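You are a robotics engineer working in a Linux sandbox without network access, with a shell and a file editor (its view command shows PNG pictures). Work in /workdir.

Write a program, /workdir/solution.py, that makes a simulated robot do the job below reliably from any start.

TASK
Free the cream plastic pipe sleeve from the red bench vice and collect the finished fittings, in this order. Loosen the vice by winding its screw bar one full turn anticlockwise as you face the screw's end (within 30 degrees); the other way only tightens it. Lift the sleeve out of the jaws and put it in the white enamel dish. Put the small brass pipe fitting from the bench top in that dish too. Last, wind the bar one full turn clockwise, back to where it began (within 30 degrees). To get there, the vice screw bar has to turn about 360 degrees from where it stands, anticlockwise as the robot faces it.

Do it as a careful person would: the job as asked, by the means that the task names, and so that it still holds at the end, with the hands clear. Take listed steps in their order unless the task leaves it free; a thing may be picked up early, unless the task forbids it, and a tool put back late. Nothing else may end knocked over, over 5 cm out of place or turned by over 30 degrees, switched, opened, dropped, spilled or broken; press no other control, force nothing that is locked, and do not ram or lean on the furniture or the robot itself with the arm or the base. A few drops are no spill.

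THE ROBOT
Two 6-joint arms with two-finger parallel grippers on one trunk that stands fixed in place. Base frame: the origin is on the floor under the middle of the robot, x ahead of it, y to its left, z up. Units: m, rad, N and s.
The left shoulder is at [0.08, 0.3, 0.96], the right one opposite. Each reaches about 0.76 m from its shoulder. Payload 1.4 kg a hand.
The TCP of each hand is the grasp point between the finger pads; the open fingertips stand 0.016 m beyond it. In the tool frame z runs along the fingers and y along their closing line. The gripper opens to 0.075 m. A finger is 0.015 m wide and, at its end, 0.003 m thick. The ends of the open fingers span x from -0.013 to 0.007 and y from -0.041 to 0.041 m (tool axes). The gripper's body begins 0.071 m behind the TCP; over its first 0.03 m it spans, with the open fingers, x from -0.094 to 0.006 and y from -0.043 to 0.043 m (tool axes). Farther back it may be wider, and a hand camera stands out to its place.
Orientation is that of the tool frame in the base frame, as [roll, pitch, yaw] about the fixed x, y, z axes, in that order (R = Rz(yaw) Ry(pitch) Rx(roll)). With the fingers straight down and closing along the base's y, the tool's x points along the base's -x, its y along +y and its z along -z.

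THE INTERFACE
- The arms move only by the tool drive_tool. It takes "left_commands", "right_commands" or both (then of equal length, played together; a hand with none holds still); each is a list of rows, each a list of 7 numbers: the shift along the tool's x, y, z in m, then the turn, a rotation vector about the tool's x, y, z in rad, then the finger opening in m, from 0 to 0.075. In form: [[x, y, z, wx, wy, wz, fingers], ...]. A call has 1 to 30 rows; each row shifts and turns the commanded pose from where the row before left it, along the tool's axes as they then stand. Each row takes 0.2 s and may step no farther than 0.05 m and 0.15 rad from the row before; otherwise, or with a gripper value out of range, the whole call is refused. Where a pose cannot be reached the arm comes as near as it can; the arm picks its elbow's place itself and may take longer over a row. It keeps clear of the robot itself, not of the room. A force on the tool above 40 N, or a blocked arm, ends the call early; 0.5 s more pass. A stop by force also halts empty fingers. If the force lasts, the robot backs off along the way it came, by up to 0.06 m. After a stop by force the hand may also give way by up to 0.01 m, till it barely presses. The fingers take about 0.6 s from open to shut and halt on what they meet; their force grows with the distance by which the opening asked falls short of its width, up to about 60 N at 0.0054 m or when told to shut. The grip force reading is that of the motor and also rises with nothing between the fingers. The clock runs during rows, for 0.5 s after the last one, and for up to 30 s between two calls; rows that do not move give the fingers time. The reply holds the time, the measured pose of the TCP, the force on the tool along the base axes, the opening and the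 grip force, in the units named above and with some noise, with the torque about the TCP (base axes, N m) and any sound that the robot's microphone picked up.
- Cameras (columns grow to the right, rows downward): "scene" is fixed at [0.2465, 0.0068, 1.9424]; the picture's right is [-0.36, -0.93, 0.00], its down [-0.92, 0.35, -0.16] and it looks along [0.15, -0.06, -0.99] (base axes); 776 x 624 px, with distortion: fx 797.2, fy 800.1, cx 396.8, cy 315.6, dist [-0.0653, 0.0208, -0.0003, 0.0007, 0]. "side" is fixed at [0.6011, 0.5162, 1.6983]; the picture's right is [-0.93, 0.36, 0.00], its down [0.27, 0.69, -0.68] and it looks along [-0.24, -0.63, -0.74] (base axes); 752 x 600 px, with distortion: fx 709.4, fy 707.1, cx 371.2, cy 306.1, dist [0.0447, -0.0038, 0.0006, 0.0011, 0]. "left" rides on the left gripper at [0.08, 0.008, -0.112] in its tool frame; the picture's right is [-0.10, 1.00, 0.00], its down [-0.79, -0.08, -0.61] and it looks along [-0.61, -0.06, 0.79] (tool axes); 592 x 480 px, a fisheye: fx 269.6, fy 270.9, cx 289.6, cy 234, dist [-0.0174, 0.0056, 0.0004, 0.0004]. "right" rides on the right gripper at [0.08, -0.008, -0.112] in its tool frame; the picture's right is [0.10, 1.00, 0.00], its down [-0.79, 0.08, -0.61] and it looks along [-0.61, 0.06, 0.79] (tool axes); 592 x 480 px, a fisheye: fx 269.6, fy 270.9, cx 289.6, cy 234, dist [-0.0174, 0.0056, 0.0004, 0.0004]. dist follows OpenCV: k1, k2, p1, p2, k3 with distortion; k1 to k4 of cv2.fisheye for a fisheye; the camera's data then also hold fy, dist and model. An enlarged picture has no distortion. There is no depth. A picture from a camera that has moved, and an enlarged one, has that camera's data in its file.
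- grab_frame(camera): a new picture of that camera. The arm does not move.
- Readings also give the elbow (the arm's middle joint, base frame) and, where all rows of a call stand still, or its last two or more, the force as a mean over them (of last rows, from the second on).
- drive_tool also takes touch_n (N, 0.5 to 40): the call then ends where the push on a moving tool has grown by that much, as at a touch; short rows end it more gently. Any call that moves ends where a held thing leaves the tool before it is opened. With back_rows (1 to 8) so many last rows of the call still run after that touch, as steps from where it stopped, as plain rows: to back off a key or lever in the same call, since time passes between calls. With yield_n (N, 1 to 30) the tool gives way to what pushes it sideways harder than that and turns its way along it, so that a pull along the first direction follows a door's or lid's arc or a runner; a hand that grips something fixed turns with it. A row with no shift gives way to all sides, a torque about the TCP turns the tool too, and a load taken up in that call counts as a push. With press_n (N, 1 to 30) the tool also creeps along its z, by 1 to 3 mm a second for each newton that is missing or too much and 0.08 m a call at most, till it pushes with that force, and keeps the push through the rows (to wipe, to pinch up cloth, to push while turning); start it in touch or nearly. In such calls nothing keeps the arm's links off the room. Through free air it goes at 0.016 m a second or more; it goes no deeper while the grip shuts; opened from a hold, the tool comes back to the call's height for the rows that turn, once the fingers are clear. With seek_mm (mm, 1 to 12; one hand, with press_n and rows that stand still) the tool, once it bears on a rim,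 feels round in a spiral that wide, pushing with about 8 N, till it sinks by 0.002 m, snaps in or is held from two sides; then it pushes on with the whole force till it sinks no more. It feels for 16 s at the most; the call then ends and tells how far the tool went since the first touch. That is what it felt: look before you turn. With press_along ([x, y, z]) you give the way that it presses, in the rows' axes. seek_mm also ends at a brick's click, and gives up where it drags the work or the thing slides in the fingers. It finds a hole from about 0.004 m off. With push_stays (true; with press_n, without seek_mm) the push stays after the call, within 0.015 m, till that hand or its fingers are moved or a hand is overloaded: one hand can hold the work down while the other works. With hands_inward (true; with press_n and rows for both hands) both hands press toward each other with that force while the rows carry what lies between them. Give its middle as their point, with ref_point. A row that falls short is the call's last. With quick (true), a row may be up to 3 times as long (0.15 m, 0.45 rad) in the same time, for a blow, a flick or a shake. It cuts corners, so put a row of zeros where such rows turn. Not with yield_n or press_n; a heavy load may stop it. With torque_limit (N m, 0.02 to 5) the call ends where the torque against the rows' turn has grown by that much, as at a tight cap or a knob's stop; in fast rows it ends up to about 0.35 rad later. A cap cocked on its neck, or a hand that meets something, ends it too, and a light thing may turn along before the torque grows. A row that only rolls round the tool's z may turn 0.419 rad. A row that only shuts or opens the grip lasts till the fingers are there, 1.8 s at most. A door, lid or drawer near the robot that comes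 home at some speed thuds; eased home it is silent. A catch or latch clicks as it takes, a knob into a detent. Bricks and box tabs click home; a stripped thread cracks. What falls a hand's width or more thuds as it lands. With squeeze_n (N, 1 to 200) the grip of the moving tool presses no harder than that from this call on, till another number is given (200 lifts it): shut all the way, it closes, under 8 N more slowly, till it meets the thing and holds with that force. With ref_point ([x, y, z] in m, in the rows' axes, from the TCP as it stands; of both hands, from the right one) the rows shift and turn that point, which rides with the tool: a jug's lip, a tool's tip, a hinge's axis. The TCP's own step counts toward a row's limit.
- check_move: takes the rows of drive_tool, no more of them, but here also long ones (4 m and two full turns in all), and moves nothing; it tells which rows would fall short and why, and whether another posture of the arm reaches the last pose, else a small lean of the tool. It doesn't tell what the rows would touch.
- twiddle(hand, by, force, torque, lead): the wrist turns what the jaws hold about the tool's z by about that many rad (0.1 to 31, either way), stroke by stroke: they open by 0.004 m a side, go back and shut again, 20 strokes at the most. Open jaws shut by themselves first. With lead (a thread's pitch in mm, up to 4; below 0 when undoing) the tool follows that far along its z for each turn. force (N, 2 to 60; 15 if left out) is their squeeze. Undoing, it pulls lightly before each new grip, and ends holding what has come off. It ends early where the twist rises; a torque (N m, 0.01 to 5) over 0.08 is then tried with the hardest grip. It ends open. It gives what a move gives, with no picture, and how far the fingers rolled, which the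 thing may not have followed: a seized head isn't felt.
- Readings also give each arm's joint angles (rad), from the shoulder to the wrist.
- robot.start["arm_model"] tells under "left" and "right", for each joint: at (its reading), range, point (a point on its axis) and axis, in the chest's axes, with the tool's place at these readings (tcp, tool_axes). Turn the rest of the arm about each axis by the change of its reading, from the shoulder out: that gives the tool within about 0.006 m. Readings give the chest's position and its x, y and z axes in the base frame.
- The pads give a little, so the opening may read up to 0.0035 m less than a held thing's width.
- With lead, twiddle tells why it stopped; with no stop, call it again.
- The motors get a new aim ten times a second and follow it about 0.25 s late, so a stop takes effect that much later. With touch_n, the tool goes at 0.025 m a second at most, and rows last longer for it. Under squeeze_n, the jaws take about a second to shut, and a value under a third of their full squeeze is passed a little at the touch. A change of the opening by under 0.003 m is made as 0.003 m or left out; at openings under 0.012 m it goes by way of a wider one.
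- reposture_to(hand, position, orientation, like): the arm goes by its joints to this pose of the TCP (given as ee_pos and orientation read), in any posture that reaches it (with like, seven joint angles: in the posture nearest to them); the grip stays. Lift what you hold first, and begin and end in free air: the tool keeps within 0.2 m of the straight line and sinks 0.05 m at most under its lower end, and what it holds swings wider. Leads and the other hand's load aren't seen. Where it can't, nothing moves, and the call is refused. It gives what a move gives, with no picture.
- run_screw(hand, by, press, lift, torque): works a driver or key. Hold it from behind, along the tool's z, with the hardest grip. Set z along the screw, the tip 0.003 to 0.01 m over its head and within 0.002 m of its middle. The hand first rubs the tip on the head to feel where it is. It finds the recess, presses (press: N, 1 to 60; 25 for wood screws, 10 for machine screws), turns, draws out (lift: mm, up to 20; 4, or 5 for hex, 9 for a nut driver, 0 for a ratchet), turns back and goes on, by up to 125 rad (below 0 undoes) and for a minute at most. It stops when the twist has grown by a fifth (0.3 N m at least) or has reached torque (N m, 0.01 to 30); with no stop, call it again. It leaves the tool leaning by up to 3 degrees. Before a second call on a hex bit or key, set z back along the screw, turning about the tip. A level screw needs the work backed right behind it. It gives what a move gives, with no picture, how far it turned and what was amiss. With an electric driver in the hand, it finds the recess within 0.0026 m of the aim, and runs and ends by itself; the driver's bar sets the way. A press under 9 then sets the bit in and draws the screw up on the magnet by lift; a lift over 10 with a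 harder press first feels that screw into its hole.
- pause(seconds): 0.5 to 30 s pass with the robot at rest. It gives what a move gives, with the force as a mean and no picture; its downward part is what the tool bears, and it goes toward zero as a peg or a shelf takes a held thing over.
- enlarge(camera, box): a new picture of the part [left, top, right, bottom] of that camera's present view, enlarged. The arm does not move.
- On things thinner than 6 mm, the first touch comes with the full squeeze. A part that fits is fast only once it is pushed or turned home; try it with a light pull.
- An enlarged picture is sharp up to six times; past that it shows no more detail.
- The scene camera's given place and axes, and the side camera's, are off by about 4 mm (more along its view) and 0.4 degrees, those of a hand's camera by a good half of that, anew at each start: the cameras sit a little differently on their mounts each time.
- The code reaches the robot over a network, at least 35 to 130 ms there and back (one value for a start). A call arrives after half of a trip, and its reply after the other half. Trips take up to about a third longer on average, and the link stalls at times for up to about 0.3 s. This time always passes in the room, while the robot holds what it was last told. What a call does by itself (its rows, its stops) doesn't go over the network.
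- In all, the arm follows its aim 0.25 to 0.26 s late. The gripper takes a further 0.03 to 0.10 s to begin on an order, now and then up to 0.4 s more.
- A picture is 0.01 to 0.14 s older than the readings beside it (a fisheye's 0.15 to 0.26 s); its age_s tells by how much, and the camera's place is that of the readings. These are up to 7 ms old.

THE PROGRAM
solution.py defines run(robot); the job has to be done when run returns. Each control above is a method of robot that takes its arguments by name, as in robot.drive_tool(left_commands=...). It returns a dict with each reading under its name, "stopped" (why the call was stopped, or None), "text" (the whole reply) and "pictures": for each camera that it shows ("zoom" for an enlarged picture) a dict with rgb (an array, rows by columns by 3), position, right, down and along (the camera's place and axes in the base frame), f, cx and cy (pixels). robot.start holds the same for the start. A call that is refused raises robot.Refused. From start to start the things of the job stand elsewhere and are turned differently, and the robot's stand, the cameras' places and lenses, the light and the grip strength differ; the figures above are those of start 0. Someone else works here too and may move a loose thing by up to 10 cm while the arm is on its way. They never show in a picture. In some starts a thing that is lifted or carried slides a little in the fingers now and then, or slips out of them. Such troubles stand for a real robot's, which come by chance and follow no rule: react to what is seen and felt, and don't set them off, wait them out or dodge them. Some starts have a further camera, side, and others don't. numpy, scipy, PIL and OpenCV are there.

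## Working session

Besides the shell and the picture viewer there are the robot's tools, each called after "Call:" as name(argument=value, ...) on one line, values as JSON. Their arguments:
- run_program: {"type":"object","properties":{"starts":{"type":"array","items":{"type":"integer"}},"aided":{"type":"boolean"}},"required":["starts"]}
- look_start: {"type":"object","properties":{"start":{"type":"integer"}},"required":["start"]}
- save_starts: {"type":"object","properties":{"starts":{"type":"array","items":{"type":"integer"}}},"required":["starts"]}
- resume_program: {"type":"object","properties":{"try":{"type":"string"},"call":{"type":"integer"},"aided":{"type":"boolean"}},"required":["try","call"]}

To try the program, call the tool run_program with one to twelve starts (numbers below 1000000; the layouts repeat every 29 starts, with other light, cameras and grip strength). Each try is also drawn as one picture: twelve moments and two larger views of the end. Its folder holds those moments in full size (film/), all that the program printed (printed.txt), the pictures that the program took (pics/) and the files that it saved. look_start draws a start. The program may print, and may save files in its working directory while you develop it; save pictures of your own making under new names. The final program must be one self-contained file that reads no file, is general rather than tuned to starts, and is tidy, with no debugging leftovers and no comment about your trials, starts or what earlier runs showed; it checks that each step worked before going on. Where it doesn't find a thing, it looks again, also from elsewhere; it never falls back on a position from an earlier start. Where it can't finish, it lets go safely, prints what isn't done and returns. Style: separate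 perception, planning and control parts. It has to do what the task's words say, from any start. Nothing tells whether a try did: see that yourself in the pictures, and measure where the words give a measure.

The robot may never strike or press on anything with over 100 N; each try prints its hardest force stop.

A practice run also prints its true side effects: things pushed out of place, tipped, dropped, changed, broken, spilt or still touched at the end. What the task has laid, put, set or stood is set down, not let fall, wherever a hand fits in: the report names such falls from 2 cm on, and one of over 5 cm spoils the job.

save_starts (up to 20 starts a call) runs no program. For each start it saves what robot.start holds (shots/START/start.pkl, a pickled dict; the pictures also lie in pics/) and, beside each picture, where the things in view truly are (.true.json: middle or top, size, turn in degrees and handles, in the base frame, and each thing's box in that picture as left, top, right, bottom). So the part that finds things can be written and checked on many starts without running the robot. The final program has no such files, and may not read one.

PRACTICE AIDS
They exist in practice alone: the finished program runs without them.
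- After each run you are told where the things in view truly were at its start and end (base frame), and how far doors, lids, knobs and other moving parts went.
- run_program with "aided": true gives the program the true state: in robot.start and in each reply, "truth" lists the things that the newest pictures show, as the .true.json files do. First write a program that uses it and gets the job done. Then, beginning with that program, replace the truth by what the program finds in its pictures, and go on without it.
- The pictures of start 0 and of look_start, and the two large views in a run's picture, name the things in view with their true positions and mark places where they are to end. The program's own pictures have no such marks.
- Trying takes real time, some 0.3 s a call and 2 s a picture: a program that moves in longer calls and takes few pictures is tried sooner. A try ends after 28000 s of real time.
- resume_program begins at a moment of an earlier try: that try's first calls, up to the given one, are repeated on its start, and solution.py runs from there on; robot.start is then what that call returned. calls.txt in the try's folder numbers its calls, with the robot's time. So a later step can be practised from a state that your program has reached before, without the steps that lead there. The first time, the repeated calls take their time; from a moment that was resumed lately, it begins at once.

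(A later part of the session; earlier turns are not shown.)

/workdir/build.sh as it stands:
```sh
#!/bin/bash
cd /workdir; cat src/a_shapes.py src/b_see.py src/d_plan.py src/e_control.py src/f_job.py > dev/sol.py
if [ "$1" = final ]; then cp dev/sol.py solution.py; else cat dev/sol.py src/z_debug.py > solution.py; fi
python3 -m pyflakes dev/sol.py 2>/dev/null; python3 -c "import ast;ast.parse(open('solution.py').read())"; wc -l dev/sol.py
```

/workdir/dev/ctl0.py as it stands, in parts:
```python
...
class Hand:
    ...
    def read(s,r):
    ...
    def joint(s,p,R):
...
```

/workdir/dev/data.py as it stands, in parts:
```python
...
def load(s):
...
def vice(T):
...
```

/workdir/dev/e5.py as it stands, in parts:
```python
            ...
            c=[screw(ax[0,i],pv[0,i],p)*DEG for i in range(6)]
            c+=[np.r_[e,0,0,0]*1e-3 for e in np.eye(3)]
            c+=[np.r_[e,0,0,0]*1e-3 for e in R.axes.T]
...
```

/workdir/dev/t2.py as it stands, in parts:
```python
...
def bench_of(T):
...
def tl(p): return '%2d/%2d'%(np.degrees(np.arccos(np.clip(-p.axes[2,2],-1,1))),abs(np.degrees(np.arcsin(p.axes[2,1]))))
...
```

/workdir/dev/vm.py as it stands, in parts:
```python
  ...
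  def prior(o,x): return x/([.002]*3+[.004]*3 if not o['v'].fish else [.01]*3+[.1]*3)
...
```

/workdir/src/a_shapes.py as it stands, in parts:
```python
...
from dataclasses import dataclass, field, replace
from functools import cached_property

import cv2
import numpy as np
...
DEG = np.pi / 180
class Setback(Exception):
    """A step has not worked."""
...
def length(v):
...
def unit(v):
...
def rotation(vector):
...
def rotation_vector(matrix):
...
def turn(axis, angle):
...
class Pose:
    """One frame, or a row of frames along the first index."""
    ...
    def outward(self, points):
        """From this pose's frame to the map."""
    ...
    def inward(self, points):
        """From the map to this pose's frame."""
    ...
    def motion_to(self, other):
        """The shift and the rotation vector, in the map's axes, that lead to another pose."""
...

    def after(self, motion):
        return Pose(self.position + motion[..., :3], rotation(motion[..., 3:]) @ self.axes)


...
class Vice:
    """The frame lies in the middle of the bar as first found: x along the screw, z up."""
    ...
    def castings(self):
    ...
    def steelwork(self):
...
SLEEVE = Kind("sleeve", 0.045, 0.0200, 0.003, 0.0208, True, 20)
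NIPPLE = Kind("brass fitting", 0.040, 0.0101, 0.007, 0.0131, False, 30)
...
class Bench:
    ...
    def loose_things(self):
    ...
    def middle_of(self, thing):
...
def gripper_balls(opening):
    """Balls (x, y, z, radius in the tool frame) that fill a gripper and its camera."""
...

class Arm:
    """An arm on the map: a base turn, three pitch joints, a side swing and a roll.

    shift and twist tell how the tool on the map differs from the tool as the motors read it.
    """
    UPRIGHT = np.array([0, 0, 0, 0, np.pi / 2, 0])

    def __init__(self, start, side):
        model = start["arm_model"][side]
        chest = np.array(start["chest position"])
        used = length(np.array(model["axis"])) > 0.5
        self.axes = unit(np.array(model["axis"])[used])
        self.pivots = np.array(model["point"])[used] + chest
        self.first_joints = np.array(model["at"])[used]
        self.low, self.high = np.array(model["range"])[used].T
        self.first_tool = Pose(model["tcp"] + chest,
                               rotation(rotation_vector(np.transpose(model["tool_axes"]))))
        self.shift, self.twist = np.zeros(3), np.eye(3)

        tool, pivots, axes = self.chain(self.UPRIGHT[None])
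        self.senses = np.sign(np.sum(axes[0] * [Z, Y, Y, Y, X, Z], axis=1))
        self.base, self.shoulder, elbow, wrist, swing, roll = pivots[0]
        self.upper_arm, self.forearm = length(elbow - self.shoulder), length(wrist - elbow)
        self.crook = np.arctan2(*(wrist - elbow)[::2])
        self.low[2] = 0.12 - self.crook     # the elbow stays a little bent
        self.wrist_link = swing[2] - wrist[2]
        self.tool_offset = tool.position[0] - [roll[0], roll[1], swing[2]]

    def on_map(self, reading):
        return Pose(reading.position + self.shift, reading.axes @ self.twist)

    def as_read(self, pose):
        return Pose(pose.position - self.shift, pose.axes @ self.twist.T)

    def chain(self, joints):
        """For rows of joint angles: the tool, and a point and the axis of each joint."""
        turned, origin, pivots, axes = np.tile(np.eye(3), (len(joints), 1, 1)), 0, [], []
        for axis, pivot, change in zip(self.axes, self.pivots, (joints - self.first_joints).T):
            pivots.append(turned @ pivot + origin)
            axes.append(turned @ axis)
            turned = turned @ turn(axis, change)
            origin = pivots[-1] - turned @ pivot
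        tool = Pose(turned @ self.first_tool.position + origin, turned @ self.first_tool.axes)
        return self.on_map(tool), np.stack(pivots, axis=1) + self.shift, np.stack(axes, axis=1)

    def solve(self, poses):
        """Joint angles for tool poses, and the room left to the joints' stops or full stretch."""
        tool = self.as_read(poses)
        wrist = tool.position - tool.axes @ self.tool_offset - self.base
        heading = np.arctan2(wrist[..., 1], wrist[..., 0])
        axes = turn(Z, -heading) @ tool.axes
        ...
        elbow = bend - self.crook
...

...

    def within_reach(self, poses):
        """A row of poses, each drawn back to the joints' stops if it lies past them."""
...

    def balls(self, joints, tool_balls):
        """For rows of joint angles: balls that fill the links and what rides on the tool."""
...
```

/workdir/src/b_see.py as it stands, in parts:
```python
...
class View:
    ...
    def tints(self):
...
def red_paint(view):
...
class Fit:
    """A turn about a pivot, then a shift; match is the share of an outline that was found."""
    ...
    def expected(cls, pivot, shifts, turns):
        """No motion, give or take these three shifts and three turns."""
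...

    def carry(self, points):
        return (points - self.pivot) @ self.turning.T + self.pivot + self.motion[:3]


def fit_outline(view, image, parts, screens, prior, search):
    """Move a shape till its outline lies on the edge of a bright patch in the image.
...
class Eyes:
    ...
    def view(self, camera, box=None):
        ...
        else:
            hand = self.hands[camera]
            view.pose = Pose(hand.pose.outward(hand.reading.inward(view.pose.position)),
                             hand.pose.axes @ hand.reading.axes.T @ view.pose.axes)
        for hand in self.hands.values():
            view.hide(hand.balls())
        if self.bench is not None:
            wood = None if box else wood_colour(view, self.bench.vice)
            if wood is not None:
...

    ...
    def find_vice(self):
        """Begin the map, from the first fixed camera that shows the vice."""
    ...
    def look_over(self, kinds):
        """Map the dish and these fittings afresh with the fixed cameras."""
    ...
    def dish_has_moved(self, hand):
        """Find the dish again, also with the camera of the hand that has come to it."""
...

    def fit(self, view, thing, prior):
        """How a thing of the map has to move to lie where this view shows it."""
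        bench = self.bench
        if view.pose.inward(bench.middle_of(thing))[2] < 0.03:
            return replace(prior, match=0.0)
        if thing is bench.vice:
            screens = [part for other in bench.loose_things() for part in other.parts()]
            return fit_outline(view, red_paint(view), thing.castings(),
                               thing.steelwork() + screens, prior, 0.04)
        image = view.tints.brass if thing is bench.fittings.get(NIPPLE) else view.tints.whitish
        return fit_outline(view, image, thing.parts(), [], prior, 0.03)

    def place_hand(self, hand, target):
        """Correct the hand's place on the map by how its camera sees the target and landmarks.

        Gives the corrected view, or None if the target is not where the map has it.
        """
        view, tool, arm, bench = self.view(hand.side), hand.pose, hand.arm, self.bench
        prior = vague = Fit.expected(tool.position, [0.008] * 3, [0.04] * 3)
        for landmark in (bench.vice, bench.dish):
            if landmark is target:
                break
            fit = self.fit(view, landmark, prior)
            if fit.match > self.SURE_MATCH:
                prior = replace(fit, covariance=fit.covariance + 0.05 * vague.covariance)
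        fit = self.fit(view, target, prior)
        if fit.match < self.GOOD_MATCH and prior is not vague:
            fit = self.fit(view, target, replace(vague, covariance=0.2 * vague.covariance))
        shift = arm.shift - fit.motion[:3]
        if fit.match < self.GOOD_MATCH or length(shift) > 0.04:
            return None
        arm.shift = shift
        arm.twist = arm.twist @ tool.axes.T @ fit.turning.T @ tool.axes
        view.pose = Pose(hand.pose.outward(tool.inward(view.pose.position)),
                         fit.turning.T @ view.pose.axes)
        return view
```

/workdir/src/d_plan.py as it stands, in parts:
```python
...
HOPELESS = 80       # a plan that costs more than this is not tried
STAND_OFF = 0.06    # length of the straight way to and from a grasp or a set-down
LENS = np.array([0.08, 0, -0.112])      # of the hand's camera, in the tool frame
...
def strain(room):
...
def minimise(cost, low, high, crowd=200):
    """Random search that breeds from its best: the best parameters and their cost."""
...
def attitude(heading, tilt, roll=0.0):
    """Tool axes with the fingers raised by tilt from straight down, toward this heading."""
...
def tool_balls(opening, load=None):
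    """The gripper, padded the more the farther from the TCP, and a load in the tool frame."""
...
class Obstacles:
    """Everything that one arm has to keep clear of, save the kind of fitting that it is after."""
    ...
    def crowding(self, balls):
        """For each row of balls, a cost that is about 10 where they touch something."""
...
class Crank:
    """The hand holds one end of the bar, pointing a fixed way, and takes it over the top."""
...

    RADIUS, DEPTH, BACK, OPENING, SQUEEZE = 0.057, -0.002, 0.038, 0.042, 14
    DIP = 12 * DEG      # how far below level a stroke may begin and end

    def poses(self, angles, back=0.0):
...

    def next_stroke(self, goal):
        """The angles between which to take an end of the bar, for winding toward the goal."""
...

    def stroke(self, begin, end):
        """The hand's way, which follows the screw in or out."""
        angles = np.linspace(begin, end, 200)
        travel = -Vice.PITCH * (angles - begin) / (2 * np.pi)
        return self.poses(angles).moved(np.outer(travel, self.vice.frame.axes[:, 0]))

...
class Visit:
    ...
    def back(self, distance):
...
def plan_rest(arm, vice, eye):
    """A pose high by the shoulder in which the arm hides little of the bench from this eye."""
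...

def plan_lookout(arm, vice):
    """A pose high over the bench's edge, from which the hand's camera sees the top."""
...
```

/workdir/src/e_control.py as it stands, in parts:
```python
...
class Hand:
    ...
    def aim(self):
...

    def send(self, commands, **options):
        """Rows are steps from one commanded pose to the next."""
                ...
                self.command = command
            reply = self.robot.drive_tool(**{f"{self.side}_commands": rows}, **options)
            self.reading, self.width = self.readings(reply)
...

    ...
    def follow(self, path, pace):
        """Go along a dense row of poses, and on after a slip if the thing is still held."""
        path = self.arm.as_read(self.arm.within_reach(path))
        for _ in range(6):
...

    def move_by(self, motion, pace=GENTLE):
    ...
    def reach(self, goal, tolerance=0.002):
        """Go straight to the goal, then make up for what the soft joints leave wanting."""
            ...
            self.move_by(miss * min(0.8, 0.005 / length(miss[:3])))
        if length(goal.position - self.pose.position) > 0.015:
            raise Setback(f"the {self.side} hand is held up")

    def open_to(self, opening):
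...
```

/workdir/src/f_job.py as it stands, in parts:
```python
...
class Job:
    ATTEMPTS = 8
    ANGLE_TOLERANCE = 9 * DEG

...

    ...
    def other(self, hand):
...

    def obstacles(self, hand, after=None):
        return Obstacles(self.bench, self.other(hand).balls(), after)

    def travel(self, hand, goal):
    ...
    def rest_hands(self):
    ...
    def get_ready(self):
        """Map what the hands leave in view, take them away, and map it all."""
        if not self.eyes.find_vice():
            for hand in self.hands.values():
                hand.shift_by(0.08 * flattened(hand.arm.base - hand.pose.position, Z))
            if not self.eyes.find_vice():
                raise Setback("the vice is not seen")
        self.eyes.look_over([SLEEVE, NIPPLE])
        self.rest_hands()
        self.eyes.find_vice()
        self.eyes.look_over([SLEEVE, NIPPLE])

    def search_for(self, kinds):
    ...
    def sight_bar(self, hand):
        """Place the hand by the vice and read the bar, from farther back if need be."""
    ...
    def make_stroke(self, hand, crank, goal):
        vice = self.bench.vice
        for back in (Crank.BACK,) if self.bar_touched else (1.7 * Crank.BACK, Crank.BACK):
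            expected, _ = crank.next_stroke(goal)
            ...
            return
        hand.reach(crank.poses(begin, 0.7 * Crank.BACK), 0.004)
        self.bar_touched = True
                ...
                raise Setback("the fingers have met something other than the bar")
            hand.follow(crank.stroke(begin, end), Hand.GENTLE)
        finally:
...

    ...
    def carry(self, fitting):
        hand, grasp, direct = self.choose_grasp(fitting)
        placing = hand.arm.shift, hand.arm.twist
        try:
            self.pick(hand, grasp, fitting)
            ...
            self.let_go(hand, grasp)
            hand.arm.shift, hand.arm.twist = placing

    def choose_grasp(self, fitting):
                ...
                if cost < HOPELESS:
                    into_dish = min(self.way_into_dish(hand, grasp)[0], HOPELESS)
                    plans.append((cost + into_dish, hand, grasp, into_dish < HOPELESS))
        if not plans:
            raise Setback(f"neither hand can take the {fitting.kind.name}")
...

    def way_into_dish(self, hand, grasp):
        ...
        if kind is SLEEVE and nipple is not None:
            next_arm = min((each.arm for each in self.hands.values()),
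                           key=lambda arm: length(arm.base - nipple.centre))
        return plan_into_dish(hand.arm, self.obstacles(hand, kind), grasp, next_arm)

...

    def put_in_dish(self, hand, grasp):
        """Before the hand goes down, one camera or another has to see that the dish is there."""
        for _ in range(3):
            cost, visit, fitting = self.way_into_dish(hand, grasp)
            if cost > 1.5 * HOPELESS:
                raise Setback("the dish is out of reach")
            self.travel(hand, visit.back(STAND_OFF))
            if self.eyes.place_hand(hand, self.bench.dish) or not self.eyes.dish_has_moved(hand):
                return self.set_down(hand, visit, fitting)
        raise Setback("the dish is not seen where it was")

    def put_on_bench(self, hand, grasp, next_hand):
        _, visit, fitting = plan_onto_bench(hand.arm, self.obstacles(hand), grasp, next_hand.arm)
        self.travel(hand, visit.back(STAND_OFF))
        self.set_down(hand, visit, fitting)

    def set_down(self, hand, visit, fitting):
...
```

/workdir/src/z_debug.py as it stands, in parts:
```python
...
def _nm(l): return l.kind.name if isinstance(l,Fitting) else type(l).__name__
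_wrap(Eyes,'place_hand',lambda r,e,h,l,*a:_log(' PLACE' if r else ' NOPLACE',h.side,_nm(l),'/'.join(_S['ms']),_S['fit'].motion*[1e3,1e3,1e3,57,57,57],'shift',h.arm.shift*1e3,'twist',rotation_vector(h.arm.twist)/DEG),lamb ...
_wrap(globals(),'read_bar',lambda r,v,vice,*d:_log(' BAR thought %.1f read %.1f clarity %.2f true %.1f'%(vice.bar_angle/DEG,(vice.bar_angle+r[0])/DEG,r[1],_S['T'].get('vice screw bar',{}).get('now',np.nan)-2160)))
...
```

```bash
cd /workdir/dev; sed -e 's/            c+=\[np.r_\[e,0,0,0\]\*1e-3 for e in np.eye(3)\]/            c=[k-np.r_[np.cross(a.axes[i],a.first_tool.position-a.pivots[i]),0,0,0]*DEG for i,k in enumerate(c)]\n&/' e5.py > e6.py; python3 e6.py | cut -c1-110
```

```text
[0.04 0.   0.17]
joints [0.49 0.02 1.05 2.45 1.64 1.57] base 6.09132403198856 toolshift 2.4923164936804163 tooltilt 0.018315638
2 r [ 0.2  0.   0.4  0.7  1.5 -1.9 -2.6  7.8  2.5 -0.3 -1.7  7.3  0.   0. ] 
    model 3 2 0 1 5 3 3 3 2 2  | last 2 8 8 7 7 3 8 9 9 10
25 l [-0.1  0.  -0.2  1.3  2.4  0.9 -2.8 -4.   2.  -0.  -0.8 -0.3 -0.   0. ] 
    model 4  | last 4
25 r [-0.3  0.  -0.8  2.2 -0.8 -2.9  2.5 -6.8  9.6 -0.4  0.5  5.7 -0.   0. ] 
    model 1 6 1 2 4 1 4 1  | last 2 5 5 5 4 6 4 5
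3 l [ 0.6  0.   0.6  0.1  2.5  1.  -2.1  7.9 -0.9  0.1 -1.  -2.3  0.  -0. ] 
    model 4 2 2 1 0 1 3 1  | last 4 4 3 2 1 2 4 4
3 r [-0.2  0.   0.4  2.9 -2.  -0.4 -5.5  9.4  3.7 -0.6 -0.1  1.5 -0.   0. ] 
    model 2 4 1 1 2 1  | last 2 8 8 9 12 1
36 r [-0.1  0.  -0.7 -0.5 -0.4 -0.1  7.7  1.5 -1.1  2.5 -1.6 -3.7 -0.   0. ] 
    model 1 5 1 0 2 1 2 1 4 2 1 2  | last 2 3 4 4 2 3 4 1 5 6 4 1
8 l [  0.2   0.   -0.2   3.    0.1   0.4  -2.5 -14.3  -0.4   1.7  -1.5  -1.2  -0.    0. ] 
    model 3  | last 2
8 r [-0.   0.   0.9 -0.3 -0.7 -2.5 -4.5 -6.   3.6  1.  -0.3 -0.8 -0.   0. ] 
    model 2 3 1 1 1 3 1 3  | last 1 6 7 6 1 8 7 8
1 r [  0.6   0.   -0.3   4.1   3.1   0.  -13.8  -2.8  -3.7  -0.2  -1.5  -2.7  -0.    0. ] 
    model 4 3 3 1 3 4 3 2 1 2 2 1  | last 4 21 17 16 12 4 3 9 16 17 17 4
20 r [ 0.1  0.   0.6 -3.4  0.1  1.8 -4.3 -0.4  2.1  0.4  0.   0.2  0.   0. ] 
    model 3 2 1 0 0 1 1 1 1 1 1 1 1 1  | last 2 8 8 9 10 1 10 1 10 1 1 0 10 1
3 r [-0.3  0.   0.3  2.9 -2.1 -0.4 -4.1  9.5  3.4 -0.4 -0.3  0.5 -0.   0. ] 
    model 2 4 1 1 3 2  | last 2 8 8 8 13 1
48 r [-0.6 -0.   3.   4.2 -0.9 -2.7  3.1 -1.  -8.3 -0.2 -1.5  0.5  0.   0. ] 
    model 2 0 3 1 1 1 1 1 3 1 1 2 1 1  | last 2 1 4 4 1 3 3 1 6 4 1 4 3 1
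65 r [-0.1  0.  -0.2  0.2 -0.3 -0.6 -8.  -3.7  2.  -2.5  0.4 -1.3  0.   0. ] 
    model 3 6 3 1 2 2 1 2  | last 3 8 5 5 2 3 3 3
93 r [-0.1  0.   0.3 -1.1 -1.5 -0.9 -1.1  6.6  4.1  0.4  1.6  3.6 -0.   0. ] 
    model 1 4 1 1 4 1 2  | last 2 5 5 5 4 1 2
```

```bash
cd /workdir && cp -r src /tmp/src_011 && python3 - <<'E'
def rep(a,b):
    global s
    assert s.count(a)==1,a
    s=s.replace(a,b)
p='src/a_shapes.py'; s=open(p).read()
a=s.index('class Arm:'); b=s.index('    def balls(self, joints')
s=s[:a]+'''class Arm:
    """An arm on the map: a base turn, three pitch joints, a side swing and a roll.

    The tool is not quite where the motors read it. A Kalman filter learns the errors behind
    that: an offset of each joint, a shift of the arm on the map and a shift in the tool frame.
    """
    UPRIGHT = np.array([0, 0, 0, 0, np.pi / 2, 0])
    LEAST_BEND = 0.13       # of the elbow
    NO_ERRORS = np.zeros(12)
    USUAL_ERRORS = np.array([0.01, 0.01, 0.023, 0.05, 0.04, 0.035, *[0.007] * 3, *[0.0025] * 3])

    def __init__(self, start, side):
        model = start["arm_model"][side]
        chest = np.array(start["chest position"])
        used = length(np.array(model["axis"])) > 0.5
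        self.axes = unit(np.array(model["axis"])[used])
        self.pivots = np.array(model["point"])[used] + chest
        self.first_joints = np.array(model["at"])[used]
        self.low, self.high = np.array(model["range"])[used].T
        self.first_tool = Pose(model["tcp"] + chest,
                               rotation(rotation_vector(np.transpose(model["tool_axes"]))))

        # In the first posture, the joints' offsets turn the tool but hardly shift it.
        spread = np.eye(12)
        spread[6:9, :6] = np.cross(self.first_tool.position - self.pivots, self.axes).T
        spread *= self.USUAL_ERRORS
        self.errors = self.NO_ERRORS
        self.doubt = self.first_doubt = spread @ spread.T

        tool, pivots, axes = self.chain(self.UPRIGHT[None])
        self.senses = np.sign(np.sum(axes[0] * [Z, Y, Y, Y, X, Z], axis=1))
        self.base, self.shoulder, elbow, wrist, swing, roll = pivots[0]
        self.upper_arm, self.forearm = length(elbow - self.shoulder), length(wrist - elbow)
        self.crook = np.arctan2(*(wrist - elbow)[::2])
        self.wrist_link = swing[2] - wrist[2]
        self.tool_offset = tool.position[0] - [roll[0], roll[1], swing[2]]

    def chain(self, joints, errors=None):
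        """For rows of joint readings: the tool, and a point and the axis of each joint."""
        offsets, shift, tool_shift = np.split(self.errors if errors is None else errors, [6, 9])
        turned, origin, pivots, axes = np.tile(np.eye(3), (len(joints), 1, 1)), shift, [], []
        changes = joints + offsets - self.first_joints
        for axis, pivot, change in zip(self.axes, self.pivots, changes.T):
            pivots.append(turned @ pivot + origin)
            axes.append(turned @ axis)
            turned = turned @ turn(axis, change)
            origin = pivots[-1] - turned @ pivot
        tcp = turned @ self.first_tool.outward(tool_shift) + origin
        return (Pose(tcp, turned @ self.first_tool.axes),
                np.stack(pivots, axis=1), np.stack(axes, axis=1))

    def solve(self, poses, errors=None):
        """Joint readings for tool poses, and the room left to the joints' stops or full stretch.

        A pose that lies too far out is drawn back toward the shoulder.
        """
        offsets, shift, tool_shift = np.split(self.errors if errors is None else errors, [6, 9])
        wrist = poses.position - poses.axes @ (self.tool_offset + tool_shift) - shift - self.base
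        heading = np.arctan2(wrist[..., 1], wrist[..., 0])
        axes = turn(Z, -heading) @ poses.axes
        pitch = np.pi / 2 - np.arctan2(axes[..., 2, 2], axes[..., 0, 2])
        swing = -np.arcsin(np.clip(axes[..., 1, 2], -1, 1))
        rolled = turn(X, -swing) @ turn(Y, -pitch) @ axes
        roll = np.arctan2(rolled[..., 1, 0], rolled[..., 0, 0])

        ahead, _, above = self.shoulder - self.base
        out = length(wrist[..., :2]) - ahead - self.wrist_link * np.sin(pitch)
        up = wrist[..., 2] - above - self.wrist_link * np.cos(pitch)
        span, upper, fore = np.hypot(out, up), self.upper_arm, self.forearm
        least_bend = max(self.LEAST_BEND + self.senses[2] * offsets[2], 0.01)
        longest = np.sqrt(upper ** 2 + fore ** 2 + 2 * upper * fore * np.cos(least_bend))
        cosine = (np.minimum(span, longest) ** 2 - upper ** 2 - fore ** 2) / (2 * upper * fore)
        bend = np.arccos(np.clip(cosine, -1, 1))
        lean = np.arctan2(out, up) - np.arctan2(fore * np.sin(bend), upper + fore * np.cos(bend))
        elbow = bend - self.crook
        angles = np.stack([heading, lean, elbow, pitch - lean - elbow, swing, roll], axis=-1)
        joints = self.UPRIGHT + self.senses * angles - offsets
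        return joints, np.minimum(self.room(joints), 10 * (longest - span))

    def room(self, joints):
        return np.minimum(joints - self.low, self.high - joints).min(axis=-1)

    def readings_for(self, poses):
        """What the motors read at a row of poses, or as near to each as the arm can come."""
        joints = np.clip(self.solve(poses)[0], self.low + 0.01, self.high - 0.01)
        return self.chain(joints, self.NO_ERRORS)[0]

    def on_map(self, reading, errors=None):
        joints, _ = self.solve(reading[None], self.NO_ERRORS)
        as_read, mapped = (self.chain(joints, each)[0][0] for each in (self.NO_ERRORS, errors))
        return reading.after(as_read.motion_to(mapped))

    def slopes(self, reading):
        """How the tool shifts and turns with each of the errors."""
        tool = self.on_map(reading)
        return np.column_stack([tool.motion_to(self.on_map(reading, self.errors + nudge))
                                for nudge in 1e-5 * np.eye(12)]) / 1e-5

    def forget(self, share):
        self.doubt = (1 - share) * self.doubt + share * self.first_doubt

    def tool_doubt(self, reading):
        slopes = self.slopes(reading)
        return slopes @ self.doubt @ slopes.T

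    def learn(self, reading, motion, doubt_left):
        """Take in that the tool lies off by this motion."""
        doubt_before = self.tool_doubt(reading)
        gain = self.doubt @ self.slopes(reading).T @ np.linalg.inv(doubt_before)
        self.errors = self.errors + gain @ motion
        self.doubt = self.doubt - gain @ (doubt_before - doubt_left) @ gain.T

'''+s[b:]
open(p,'w').write(s)

p='src/b_see.py'; s=open(p).read()
a=s.index('    def fit(self, view, thing')
s=s[:a]+'''    def fit(self, view, thing, prior):
        """How a thing of the map has to move to lie where this view shows it."""
        bench = self.bench
        if thing is None or view.pose.inward(bench.middle_of(thing))[2] < 0.03:
            return replace(prior, match=0.0)
        search = 0.012 + 3 * prior.doubt_at(bench.middle_of(thing))
        if thing is bench.vice:
            screens = [part for other in bench.loose_things() for part in other.parts()]
            return fit_outline(view, red_paint(view), thing.castings(),
                               thing.steelwork() + screens, prior, search)
        image = view.tints.brass if thing is bench.fittings.get(NIPPLE) else view.tints.whitish
        return fit_outline(view, image, thing.parts(), [], prior, search)

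    def place_hand(self, hand, target):
        """Correct the hand's place on the map by how its camera sees landmarks and the target.

        Gives the corrected view, or None if the target is not where the map has it.
        """
        view, tool, arm = self.view(hand.side), hand.pose, hand.arm
        arm.forget(0.1)
        known = Fit(tool.position, np.zeros(6), arm.tool_doubt(hand.reading))
        map_doubt = Fit.expected(tool.position, [0.002] * 3, [0.008] * 3).covariance
        for thing in (self.bench.vice, self.bench.dish, target):
            fit = self.fit(view, thing, replace(known, covariance=known.covariance + map_doubt))
            seen = fit.match > (self.GOOD_MATCH if thing is target else self.SURE_MATCH)
            if seen:
                known = fit
            if thing is target:
                break
        arm.learn(hand.reading, -known.motion, known.covariance)
        if not seen:
            arm.forget(0.7)
            return None
        view.pose = hand.pose.riding(view.pose, tool)
        return view
'''
rep('''            hand = self.hands[camera]
            view.pose = Pose(hand.pose.outward(hand.reading.inward(view.pose.position)),
                             hand.pose.axes @ hand.reading.axes.T @ view.pose.axes)
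''','''            view.pose = self.hands[camera].pose.riding(view.pose, self.hands[camera].reading)
''')
rep('''    def carry(self, points):
''','''    def doubt_at(self, point):
        """How far off a carried point is likely to be."""
        slopes = np.hstack([np.eye(3), np.cross(np.eye(3), point - self.pivot).T])
        return np.sqrt(np.linalg.eigvalsh(slopes @ self.covariance @ slopes.T).max())

    def carry(self, points):
''')
open(p,'w').write(s)

p='src/a_shapes.py'; s=open(p).read()
rep('''    def after(self, motion):''','''    def riding(self, rider, carrier):
        """Where a rider comes to be when its carrier is brought to this pose."""
        return Pose(self.outward(carrier.inward(rider.position)),
                    self.axes @ carrier.axes.T @ rider.axes)

    def after(self, motion):''')
open(p,'w').write(s)

p='src/d_plan.py'; s=open(p).read()
a=s.index('def plan_lookout')
s=s[:a]+'''def plan_lookout(arm, obstacles, point):
    """A pose well clear of things, from which the hand's camera sees a point past the fingers."""
    bearing = np.arctan2(*(point - arm.base)[1::-1])

    def poses(choices):
        heading, tilt, out, up = choices.T
        return Pose(arm.base + np.outer(out, turn(Z, bearing) @ X) + np.outer(up, Z),
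                    attitude(bearing + heading, tilt))

    def cost(choices):
        pose = poses(choices)
        joints, room = arm.solve(pose)
        sight = point - pose.position - pose.axes @ LENS
        askance = length(unit(sight) - pose.axes @ unit(Z - 0.35 * X))
        padded = arm.balls(joints, tool_balls(0.075)) + [0, 0, 0, 0.045]
        return (strain(room) + obstacles.crowding(padded) + (askance / 0.3) ** 2
                + ((length(sight) - 0.28) / 0.15) ** 2)

    choice, _ = minimise(cost, [-0.5, 0, 0.15, 0.15], [0.5, 1.5, 0.5, 0.35], crowd=64)
    return poses(choice[None])[0]
'''
a=s.index('    def next_stroke'); b=s.index('    def stroke(')
s=s[:a]+'''    def handy_end(self, goal):
        """The angle of that end of the bar which has the way over the top before it."""
        earliest = -np.sign(goal - self.vice.wound) * self.DIP
        return (self.vice.bar_angle - earliest) % np.pi + earliest

'''+s[b:]
rep('''    def stroke(self, begin, end):
        """The hand's way, which follows the screw in or out."""
        angles = np.linspace(begin, end, 200)
''','''    def stroke(self, begin, goal):
        """The hand's way for up to half a turn toward the goal; it follows the screw in or out."""
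        sweep = np.clip(goal - self.vice.wound, -np.pi, np.pi)
        end = np.clip(begin + sweep + np.sign(sweep) * self.LAG, -self.DIP, np.pi + self.DIP)
        angles = np.linspace(begin, end, 200)
''')
rep('''    DIP = 12 * DEG      # how far below level a stroke may begin and end
''','''    DIP = 14 * DEG      # how far below level a stroke may begin and end
    LAG = 5 * DEG       # by which the soft arm trails its aim
''')
open(p,'w').write(s)

p='src/e_control.py'; s=open(p).read()
rep('self.arm.as_read(self.arm.within_reach(path))','self.arm.readings_for(path)')
rep('''        if length(goal.position - self.pose.position) > 0.015:
''','''        if length(goal.position - self.pose.position) > 0.015:
            self.move_by(self.aim.motion_to(self.pose))
''')
a=s.index('    def send('); b=s.index('            reply = self.robot')
s=s[:a]+'''    def rows_to(self, command):
        """The step from the last commanded pose to this one, in parts if it is too long."""
        motion, begin = self.command.motion_to(command), self.command
        parts = int(max(length(motion[:3]) / 0.045, length(motion[3:]) / 0.145)) + 1
        for part in range(1, parts + 1):
            command = begin.after(motion * part / parts)
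            step = self.command.motion_to(command).reshape(2, 3) @ self.command.axes
            self.command = command
            yield [*step.ravel().tolist(), float(self.opening)]

    def send(self, commands, **options):
        pending = (row for command in commands for row in self.rows_to(command))
        while rows := list(islice(pending, 30)):
'''+s[b:]
open(p,'w').write(s)
p='src/a_shapes.py'; s=open(p).read()
rep('from functools import cached_property\n','from functools import cached_property\nfrom itertools import islice\n')
open(p,'w').write(s)

p='src/f_job.py'; s=open(p).read()
rep('ANGLE_TOLERANCE = 9 * DEG','ANGLE_TOLERANCE = 14 * DEG')
rep('''        self.eyes.find_vice()
        self.eyes.look_over([SLEEVE, NIPPLE])
''','''        self.eyes.find_vice()
        self.eyes.look_over([SLEEVE, NIPPLE])
        for hand in self.hands.values():
            self.look_out(hand, self.bench.vice.frame.outward([0.13, 0.06, 0]))
            self.eyes.place_hand(hand, self.bench.dish or self.bench.vice)
            self.rest_hands()

    def look_out(self, hand, point):
        self.travel(hand, plan_lookout(hand.arm, self.obstacles(hand), point))
''')
rep('''"""Map what the hands leave in view, take them away, and map it all."""''','''"""Map what the hands leave in view, take them away, map it all, and place the hands."""''')
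rep('''        for hand in self.hands.values():
            if not self.eyes.mapped(kinds):
                self.travel(hand, plan_lookout(hand.arm, self.bench.vice))
''','''        for hand, across in zip(self.hands.values(), (0.1, 0.4)):
            if not self.eyes.mapped(kinds):
                self.look_out(hand, self.bench.vice.frame.outward([0.22, across, Vice.FOOT]))
''')
a=s.index('        for back in (Crank.BACK,) if'); b=s.index('        hand.reach(crank.poses(begin, 0.7')
s=s[:a]+'''        expected = crank.handy_end(goal)
        end_of_bar = expected - vice.bar_angle
        self.travel(hand, crank.poses(expected, 1.2 * Crank.BACK))
        self.sight_bar(hand)
        begin = vice.bar_angle + end_of_bar
        if abs(goal - vice.wound) < self.ANGLE_TOLERANCE or abs(begin - expected) > 15 * DEG:
            return
'''+s[b:]
rep('crank.stroke(begin, end)','crank.stroke(begin, goal)')
rep('''        placing = hand.arm.shift, hand.arm.twist
''','')
rep('''            hand.arm.shift, hand.arm.twist = placing
''','''            hand.arm.forget(0.5)
''')
rep('''                    into_dish = min(self.way_into_dish(hand, grasp)[0], HOPELESS)
                    plans.append((cost + into_dish, hand, grasp, into_dish < HOPELESS))
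''','''                    plans.append((cost + self.way_into_dish(hand, grasp)[0], hand, grasp, True))
                    if hand is not self.nearest_hand(self.bench.dish.foot):
                        plans.append((cost + HOPELESS / 2, hand, grasp, False))
''')
rep('''            next_arm = min((each.arm for each in self.hands.values()),
                           key=lambda arm: length(arm.base - nipple.centre))
''','''            next_arm = self.nearest_hand(nipple.centre).arm
''')
rep('''    def obstacles(self''','''    def nearest_hand(self, point):
        return min(self.hands.values(), key=lambda hand: length(hand.arm.base - point))

    def obstacles(self''')
a=s.index('    def put_in_dish'); b=s.index('    def put_on_bench')
s=s[:a]+'''    def put_in_dish(self, hand, grasp):
        """Before the hand goes down, one camera or another has to see that the dish is there."""
        for _ in range(3):
            cost, visit, fitting = self.way_into_dish(hand, grasp)
            if cost > HOPELESS:
                raise Setback("the dish is out of reach")
            self.travel(hand, visit.back(STAND_OFF))
            if not self.eyes.place_hand(hand, self.bench.dish):
                if self.eyes.dish_has_moved(hand):
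                    continue
                self.eyes.place_hand(hand, self.bench.dish)
            return self.set_down(hand, visit, fitting)
        raise Setback("the dish is not seen where it was")

'''+s[b:]
open(p,'w').write(s)

p='src/z_debug.py'; s=open(p).read()
rep("'shift',h.arm.shift*1e3,'twist',rotation_vector(h.arm.twist)/DEG)","'err',h.reading.motion_to(h.pose)*[1e3,1e3,1e3,57,57,57])")
open(p,'w').write(s)
E
./build.sh; cd dev; python3 - <<'E'
from t2 import *
for s in (0,3,8,25,36,48,65):
    st,T=load(s); B=bench_of(T); A={h:Arm(st,h) for h in ('left','right')}; eye=np.array(st['pictures']['scene']['position'])
    rest={h:A[h].balls(A[h].solve(plan_rest(A[h],B.vice,eye))[0][None],gripper_balls(.05))[0] for h in A}; oth={'left':'right','right':'left'}
    for h,a in A.items():
        pt=B.vice.frame.outward([.13,.06,0]); O=Obstacles(B,rest[oth[h]]); p=plan_lookout(a,O,pt); sg=p.inward(pt)-LENS
        a.errors=np.random.default_rng(s).multivariate_normal(np.zeros(12),a.first_doubt)
        r=a.readings_for(p[None])[0]
        print(s,h,B.vice.frame.inward(p.position),tl(p),unit(sg),'%.2f'%length(sg),'room %.2f'%a.solve(p)[1],'rt',np.abs(p.motion_to(a.on_map(r))).max().round(5))
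print(a.low,a.high,a.crook)
E
```

```text
1695 dev/sol.py
0 left [-0.005  0.168  0.122] 47/ 0 [-0.317  0.022  0.948] 0.34 room 0.82 rt 6e-05
0 right [0.011 0.004 0.154] 34/ 0 [-0.309  0.02   0.951] 0.33 room 0.38 rt 9e-05
3 left [0.021 0.173 0.114] 47/ 0 [-0.32  -0.     0.947] 0.32 room 0.59 rt 7e-05
3 right [0.009 0.026 0.154] 35/ 0 [-0.288  0.014  0.957] 0.32 room 0.45 rt 9e-05
8 left [0.032 0.171 0.119] 45/ 0 [-0.316  0.006  0.949] 0.32 room 0.60 rt 7e-05
8 right [-0.052  0.022  0.119] 50/ 0 [-0.304 -0.004  0.953] 0.35 room 0.76 rt 0.00011
25 left [0.029 0.144 0.154] 37/ 0 [-0.28   0.005  0.96 ] 0.33 room 0.37 rt 0.00013
25 right [ 0.012 -0.002  0.154] 33/ 0 [-0.315  0.007  0.949] 0.33 room 0.32 rt 0.00013
36 left [0.025 0.175 0.126] 44/ 0 [-0.319  0.     0.948] 0.33 room 0.34 rt 8e-05
36 right [0.011 0.03  0.155] 33/ 0 [-0.301  0.01   0.954] 0.32 room 0.31 rt 5e-05
48 left [-0.024  0.211  0.132] 50/ 0 [-0.306  0.001  0.952] 0.38 room 0.88 rt 0.00014
48 right [-0.039  0.031  0.132] 44/ 0 [-0.315  0.015  0.949] 0.34 room 0.80 rt 8e-05
65 left [0.059 0.241 0.116] 51/ 0 [-0.311 -0.     0.951] 0.35 room 0.81 rt 0.00011
65 right [-0.088  0.134  0.116] 54/ 0 [-0.305  0.     0.952] 0.39 room 0.65 rt 7e-05
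[-2.583 -1.536  0.035 -1.536  0.035 -2.059] [3.019 2.059 3.054 1.536 3.107 2.059] -0.2402822888372719
```

```bash
cd /workdir && sed -i 's/tool_balls(0.075)) + \[0, 0, 0, 0.045\]/tool_balls(0.075)) + [0, 0, 0, 0.06]/' src/d_plan.py && ./build.sh
```

```text
1695 dev/sol.py
```

Call:
run_program(starts=[1,3,20,93,48], aided=true)

```text
start 1: the program ran to its end; ended at 244 s after 131 calls; force stops 0; side effects: none; picture: runs/012_start1/film.png
truly, at the start (base frame, m): vice screw bar middle [0.376, -0.161, 0.942], turned to 2160.0 degrees (shut 0.0, open 200.0); pvc sleeve middle [0.468, -0.169, 1.032], turned -5.0 degrees; enamel dish middle [0.548, -0.033, 0.914], turned -120.0 degrees; brass nipple middle [0.553, 0.294, 0.91], turned 35.0 degrees; vice jaw middle [0.451, -0.167, 0.966], slid to 0.036 (shut 0.0, open 0.08); pipe coupling middle [0.625, 0.493, 0.914], turned -5.0 degrees; compressor switch middle [0.547, -0.502, 0.707], turned to -0.0 degrees (shut 0.0, open 44.0); pipe coupling middle [0.634, 0.551, 0.914], turned -5.0 degrees; compressor relief valve middle [0.542, -0.562, 0.699], slid to -0.0 (shut 0.0, open 0.003); water pump pliers middle [0.727, 0.359, 0.742], turned -5.0 degrees; pliers drawer middle [0.735, 0.359, 0.748], slid to 0.0 (shut 0.0, open 0.3); light bulb middle [0.747, 0.177, 0.949], turned -5.0 degrees; pipe coupling middle [0.644, 0.606, 0.914], turned -5.0 degrees; blown light bulb middle [0.783, 0.083, 0.949], turned -5.0 degrees
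truly, at the end (base frame, m): vice screw bar middle [0.376, -0.161, 0.942], turned to 2160.1 degrees (shut 0.0, open 200.0); pvc sleeve middle [0.545, -0.041, 0.923], turned -16.0 degrees; enamel dish middle [0.548, -0.033, 0.914], turned -120.0 degrees; brass nipple middle [0.55, -0.009, 0.914], turned 5.0 degrees; vice jaw middle [0.451, -0.167, 0.966], slid to 0.036 (shut 0.0, open 0.08)
truly, parts that move: vice screw bar turns from 0 (shut) to 200 (open) degrees: 2160 at the start, 2159.8 to 2514.3 on the way, 2160.1 at the end; vice jaw slides from 0 (shut) to 80 (open) mm: 36 at the start, 36 to 41.9 on the way, 36 at the end; compressor switch turns from 0 (shut) to 44 (open) degrees: -0 at the start, -0 to -0 on the way, -0 at the end; compressor relief valve slides from 0 (shut) to 3 (open) mm: -0 at the start, -0 to -0 on the way, -0 at the end; pliers drawer slides from 0 (shut) to 300 (open) mm: 0 at the start, 0 to 0 on the way, 0 at the end; bench grinder switch turns from -7 (shut) to 7 (open) degrees: -7 at the start, -7 to -7 on the way, -7 at the end; pipe welder switch turns from 0 (shut) to 44 (open) degrees: -0 at the start, -0 to -0 on the way, -0 at the end; lamp tester button slides from 0 (shut) to 3 (open) mm: -0 at the start, -0 to -0 on the way, -0 at the end

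start 3: the program ran to its end; ended at 251 s after 126 calls; force stops 0; side effects: none; picture: runs/012_start3/film.png
truly, at the start (base frame, m): vice screw bar middle [0.373, -0.241, 0.955], turned to 2160.0 degrees (shut 0.0, open 200.0); pvc sleeve middle [0.465, -0.243, 1.045], turned -1.0 degrees; enamel dish middle [0.684, -0.18, 0.927], turned -55.0 degrees; brass nipple middle [0.505, 0.272, 0.923], turned 143.0 degrees; vice jaw middle [0.448, -0.243, 0.979], slid to 0.036 (shut 0.0, open 0.08); pipe coupling middle [0.573, 0.429, 0.927], turned -1.0 degrees; pipe coupling middle [0.577, 0.488, 0.927], turned -1.0 degrees; light bulb middle [0.624, 0.125, 0.962], turned -1.0 degrees; water pump pliers middle [0.685, 0.303, 0.755], turned -1.0 degrees; pipe coupling middle [0.583, 0.543, 0.927], turned -1.0 degrees; pliers drawer middle [0.692, 0.303, 0.761], slid to 0.0 (shut 0.0, open 0.3); compressor relief valve middle [0.568, -0.63, 0.712], slid to -0.0 (shut 0.0, open 0.003); light bulb middle [0.714, 0.123, 0.962], turned -1.0 degrees; pipe welder switch middle [0.686, 0.534, 0.96], turned to -0.0 degrees (shut 0.0, open 44.0); blown light bulb middle [0.667, 0.034, 0.962], turned -1.0 degrees; cross screwdriver middle [0.55, 0.706, 0.924], turned 79.0 degrees
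truly, at the end (base frame, m): vice screw bar middle [0.373, -0.241, 0.955], turned to 2165.3 degrees (shut 0.0, open 200.0); pvc sleeve middle [0.697, -0.172, 0.936], turned -39.0 degrees; enamel dish middle [0.685, -0.181, 0.927], turned -55.0 degrees; brass nipple middle [0.709, -0.2, 0.927], turned -148.0 degrees; vice jaw middle [0.448, -0.243, 0.979], slid to 0.0361 (shut 0.0, open 0.08); pipe coupling middle [0.573, 0.429, 0.927], turned -1.0 degrees; pipe coupling middle [0.577, 0.488, 0.927], turned -1.0 degrees; light bulb middle [0.624, 0.125, 0.962], turned -1.0 degrees; pipe coupling middle [0.583, 0.543, 0.927], turned -1.0 degrees
truly, parts that move: vice screw bar turns from 0 (shut) to 200 (open) degrees: 2160 at the start, 2160 to 2518.4 on the way, 2165.3 at the end; vice jaw slides from 0 (shut) to 80 (open) mm: 36 at the start, 36 to 42 on the way, 36.1 at the end; pliers drawer slides from 0 (shut) to 300 (open) mm: 0 at the start, 0 to 0 on the way, 0 at the end; compressor relief valve slides from 0 (shut) to 3 (open) mm: -0 at the start, -0 to -0 on the way, -0 at the end; pipe welder switch turns from 0 (shut) to 44 (open) degrees: -0 at the start, -0 to -0 on the way, -0 at the end; compressor switch turns from 0 (shut) to 44 (open) degrees: -0 at the start, -0 to -0 on the way, -0 at the end; bench grinder switch turns from -7 (shut) to 7 (open) degrees: -7 at the start, -7 to -7 on the way, -7 at the end; bench grinder wheels turns from 0 (shut) to 180 (open) degrees: 0 at the start, 0 to 0 on the way, 0 at the end

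start 20: the program ran to its end; ended at 251 s after 129 calls; force stops 0; side effects: none; picture: runs/012_start20/film.png
truly, at the start (base frame, m): vice screw bar middle [0.402, -0.163, 0.953], turned to 2160.0 degrees (shut 0.0, open 200.0); pvc sleeve middle [0.494, -0.167, 1.043], turned -3.0 degrees; enamel dish middle [0.656, 0.029, 0.925], turned 34.0 degrees; brass nipple middle [0.697, 0.376, 0.92], turned 133.0 degrees; vice jaw middle [0.477, -0.167, 0.977], slid to 0.036 (shut 0.0, open 0.08); pipe coupling middle [0.62, 0.501, 0.925], turned -3.0 degrees; compressor switch middle [0.588, -0.497, 0.718], turned to -0.0 degrees (shut 0.0, open 44.0); light bulb middle [0.719, 0.306, 0.96], turned -3.0 degrees; pipe coupling middle [0.626, 0.56, 0.925], turned -3.0 degrees; water pump pliers middle [0.728, 0.372, 0.753], turned -3.0 degrees; compressor relief valve middle [0.586, -0.557, 0.709], slid to -0.0 (shut 0.0, open 0.003); pliers drawer middle [0.736, 0.372, 0.759], slid to 0.0 (shut 0.0, open 0.3); blown light bulb middle [0.76, 0.214, 0.96], turned -3.0 degrees; pliers middle [0.733, 0.465, 0.752], turned -3.0 degrees; pipe coupling middle [0.634, 0.615, 0.925], turned -3.0 degrees; light bulb middle [0.809, 0.302, 0.96], turned -3.0 degrees
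truly, at the end (base frame, m): vice screw bar middle [0.402, -0.163, 0.953], turned to 2159.5 degrees (shut 0.0, open 200.0); pvc sleeve middle [0.671, 0.023, 0.928], turned -81.0 degrees; enamel dish middle [0.655, 0.031, 0.925], turned 33.0 degrees; brass nipple middle [0.647, 0.058, 0.924], turned 168.0 degrees; vice jaw middle [0.477, -0.167, 0.977], slid to 0.036 (shut 0.0, open 0.08); pipe coupling middle [0.62, 0.501, 0.925], turned -3.0 degrees
truly, parts that move: vice screw bar turns from 0 (shut) to 200 (open) degrees: 2160 at the start, 2159.5 to 2515.8 on the way, 2159.5 at the end; vice jaw slides from 0 (shut) to 80 (open) mm: 36 at the start, 36 to 41.9 on the way, 36 at the end; compressor switch turns from 0 (shut) to 44 (open) degrees: -0 at the start, -0 to -0 on the way, -0 at the end; compressor relief valve slides from 0 (shut) to 3 (open) mm: -0 at the start, -0 to -0 on the way, -0 at the end; pliers drawer slides from 0 (shut) to 300 (open) mm: 0 at the start, 0 to 0 on the way, 0 at the end; bench grinder switch turns from -7 (shut) to 7 (open) degrees: -7 at the start, -7 to -7 on the way, -7 at the end; bench grinder wheels turns from 0 (shut) to 180 (open) degrees: 0 at the start, 0 to 0 on the way, 0 at the end; lamp tester button slides from 0 (shut) to 3 (open) mm: -0 at the start, -0 to -0 on the way, -0 at the end

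start 93: the program ran to its end; ended at 167 s after 85 calls; force stops 0; side effects: none; picture: runs/012_start93/film.png
truly, at the start (base frame, m): vice screw bar middle [0.574, -0.187, 0.95], turned to 2160.0 degrees (shut 0.0, open 200.0); pvc sleeve middle [0.666, -0.18, 1.04], turned 4.0 degrees; enamel dish middle [0.735, -0.025, 0.922], turned -18.0 degrees; brass nipple middle [0.735, 0.237, 0.917], turned 106.0 degrees; vice jaw middle [0.649, -0.182, 0.974], slid to 0.036 (shut 0.0, open 0.08); pipe coupling middle [0.711, 0.499, 0.922], turned 4.0 degrees; pipe coupling middle [0.71, 0.557, 0.922], turned 4.0 degrees; pipe coupling middle [0.711, 0.613, 0.922], turned 4.0 degrees
truly, at the end (base frame, m): vice screw bar middle [0.568, -0.188, 0.95], turned to 2519.4 degrees (shut 0.0, open 200.0); pvc sleeve middle [0.714, -0.032, 0.93], turned 45.0 degrees; enamel dish middle [0.735, -0.025, 0.922], turned -18.0 degrees; brass nipple middle [0.806, 0.317, 0.917], turned 49.0 degrees; vice jaw middle [0.643, -0.182, 0.974], slid to 0.042 (shut 0.0, open 0.08)
truly, parts that move: vice screw bar turns from 0 (shut) to 200 (open) degrees: 2160 at the start, 2159.8 to 2519.4 on the way, 2519.4 at the end; vice jaw slides from 0 (shut) to 80 (open) mm: 36 at the start, 36 to 42 on the way, 42 at the end; compressor switch turns from 0 (shut) to 44 (open) degrees: -0 at the start, -0 to -0 on the way, -0 at the end; bench grinder switch turns from -7 (shut) to 7 (open) degrees: -7 at the start, -7 to -7 on the way, -7 at the end; bench grinder wheels turns from 0 (shut) to 180 (open) degrees: 0 at the start, 0 to 0 on the way, 0 at the end; pliers drawer slides from 0 (shut) to 300 (open) mm: 0 at the start, 0 to 0 on the way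, 0 at the end; pipe welder switch turns from 0 (shut) to 44 (open) degrees: -0 at the start, -0 to -0 on the way, -0 at the end; lamp tester button slides from 0 (shut) to 3 (open) mm: -0 at the start, -0 to -0 on the way, -0 at the end
Collecting the brass fitting: it is not seen where it was.
Not done: put the brass fitting in the dish, wind the bar back, take the hands clear (neither hand can take the brass fitting).

start 48: the program ran to its end; ended at 247 s after 124 calls; force stops 0; side effects: none; picture: runs/012_start48/film.png
truly, at the start (base frame, m): vice screw bar middle [0.489, -0.225, 0.937], turned to 2160.0 degrees (shut 0.0, open 200.0); pvc sleeve middle [0.581, -0.217, 1.027], turned 5.0 degrees; enamel dish middle [0.651, -0.074, 0.909], turned 96.0 degrees; brass nipple middle [0.754, 0.218, 0.904], turned -165.0 degrees; pipe coupling middle [0.623, 0.462, 0.909], turned 5.0 degrees; vice jaw middle [0.564, -0.219, 0.961], slid to 0.036 (shut 0.0, open 0.08); pipe coupling middle [0.621, 0.521, 0.909], turned 5.0 degrees; pipe coupling middle [0.622, 0.576, 0.909], turned 5.0 degrees; water pump pliers middle [0.746, 0.348, 0.737], turned 5.0 degrees; pliers middle [0.739, 0.44, 0.737], turned 5.0 degrees; pliers drawer middle [0.754, 0.349, 0.743], slid to 0.0 (shut 0.0, open 0.3); pipe welder switch middle [0.725, 0.577, 0.942], turned to -0.0 degrees (shut 0.0, open 44.0)
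truly, at the end (base frame, m): vice screw bar middle [0.489, -0.225, 0.937], turned to 2158.6 degrees (shut 0.0, open 200.0); pvc sleeve middle [0.648, -0.087, 0.917], turned -16.0 degrees; enamel dish middle [0.649, -0.073, 0.909], turned 96.0 degrees; brass nipple middle [0.621, -0.063, 0.909], turned -119.0 degrees; vice jaw middle [0.564, -0.219, 0.961], slid to 0.036 (shut 0.0, open 0.08); pipe coupling middle [0.623, 0.462, 0.909], turned 5.0 degrees
truly, parts that move: vice screw bar turns from 0 (shut) to 200 (open) degrees: 2160 at the start, 2158.6 to 2518.3 on the way, 2158.6 at the end; vice jaw slides from 0 (shut) to 80 (open) mm: 36 at the start, 36 to 42 on the way, 36 at the end; pliers drawer slides from 0 (shut) to 300 (open) mm: 0 at the start, 0 to 0 on the way, 0 at the end; pipe welder switch turns from 0 (shut) to 44 (open) degrees: -0 at the start, -0 to -0 on the way, -0 at the end; compressor switch turns from 0 (shut) to 44 (open) degrees: -0 at the start, -0 to -0 on the way, -0 at the end; bench grinder switch turns from -7 (shut) to 7 (open) degrees: -7 at the start, -7 to -7 on the way, -7 at the end; bench grinder wheels turns from 0 (shut) to 180 (open) degrees: 0 at the start, 0 to 0 on the way, 0 at the end; lamp tester button slides from 0 (shut) to 3 (open) mm: -0 at the start, -0 to -0 on the way, -0 at the end
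```

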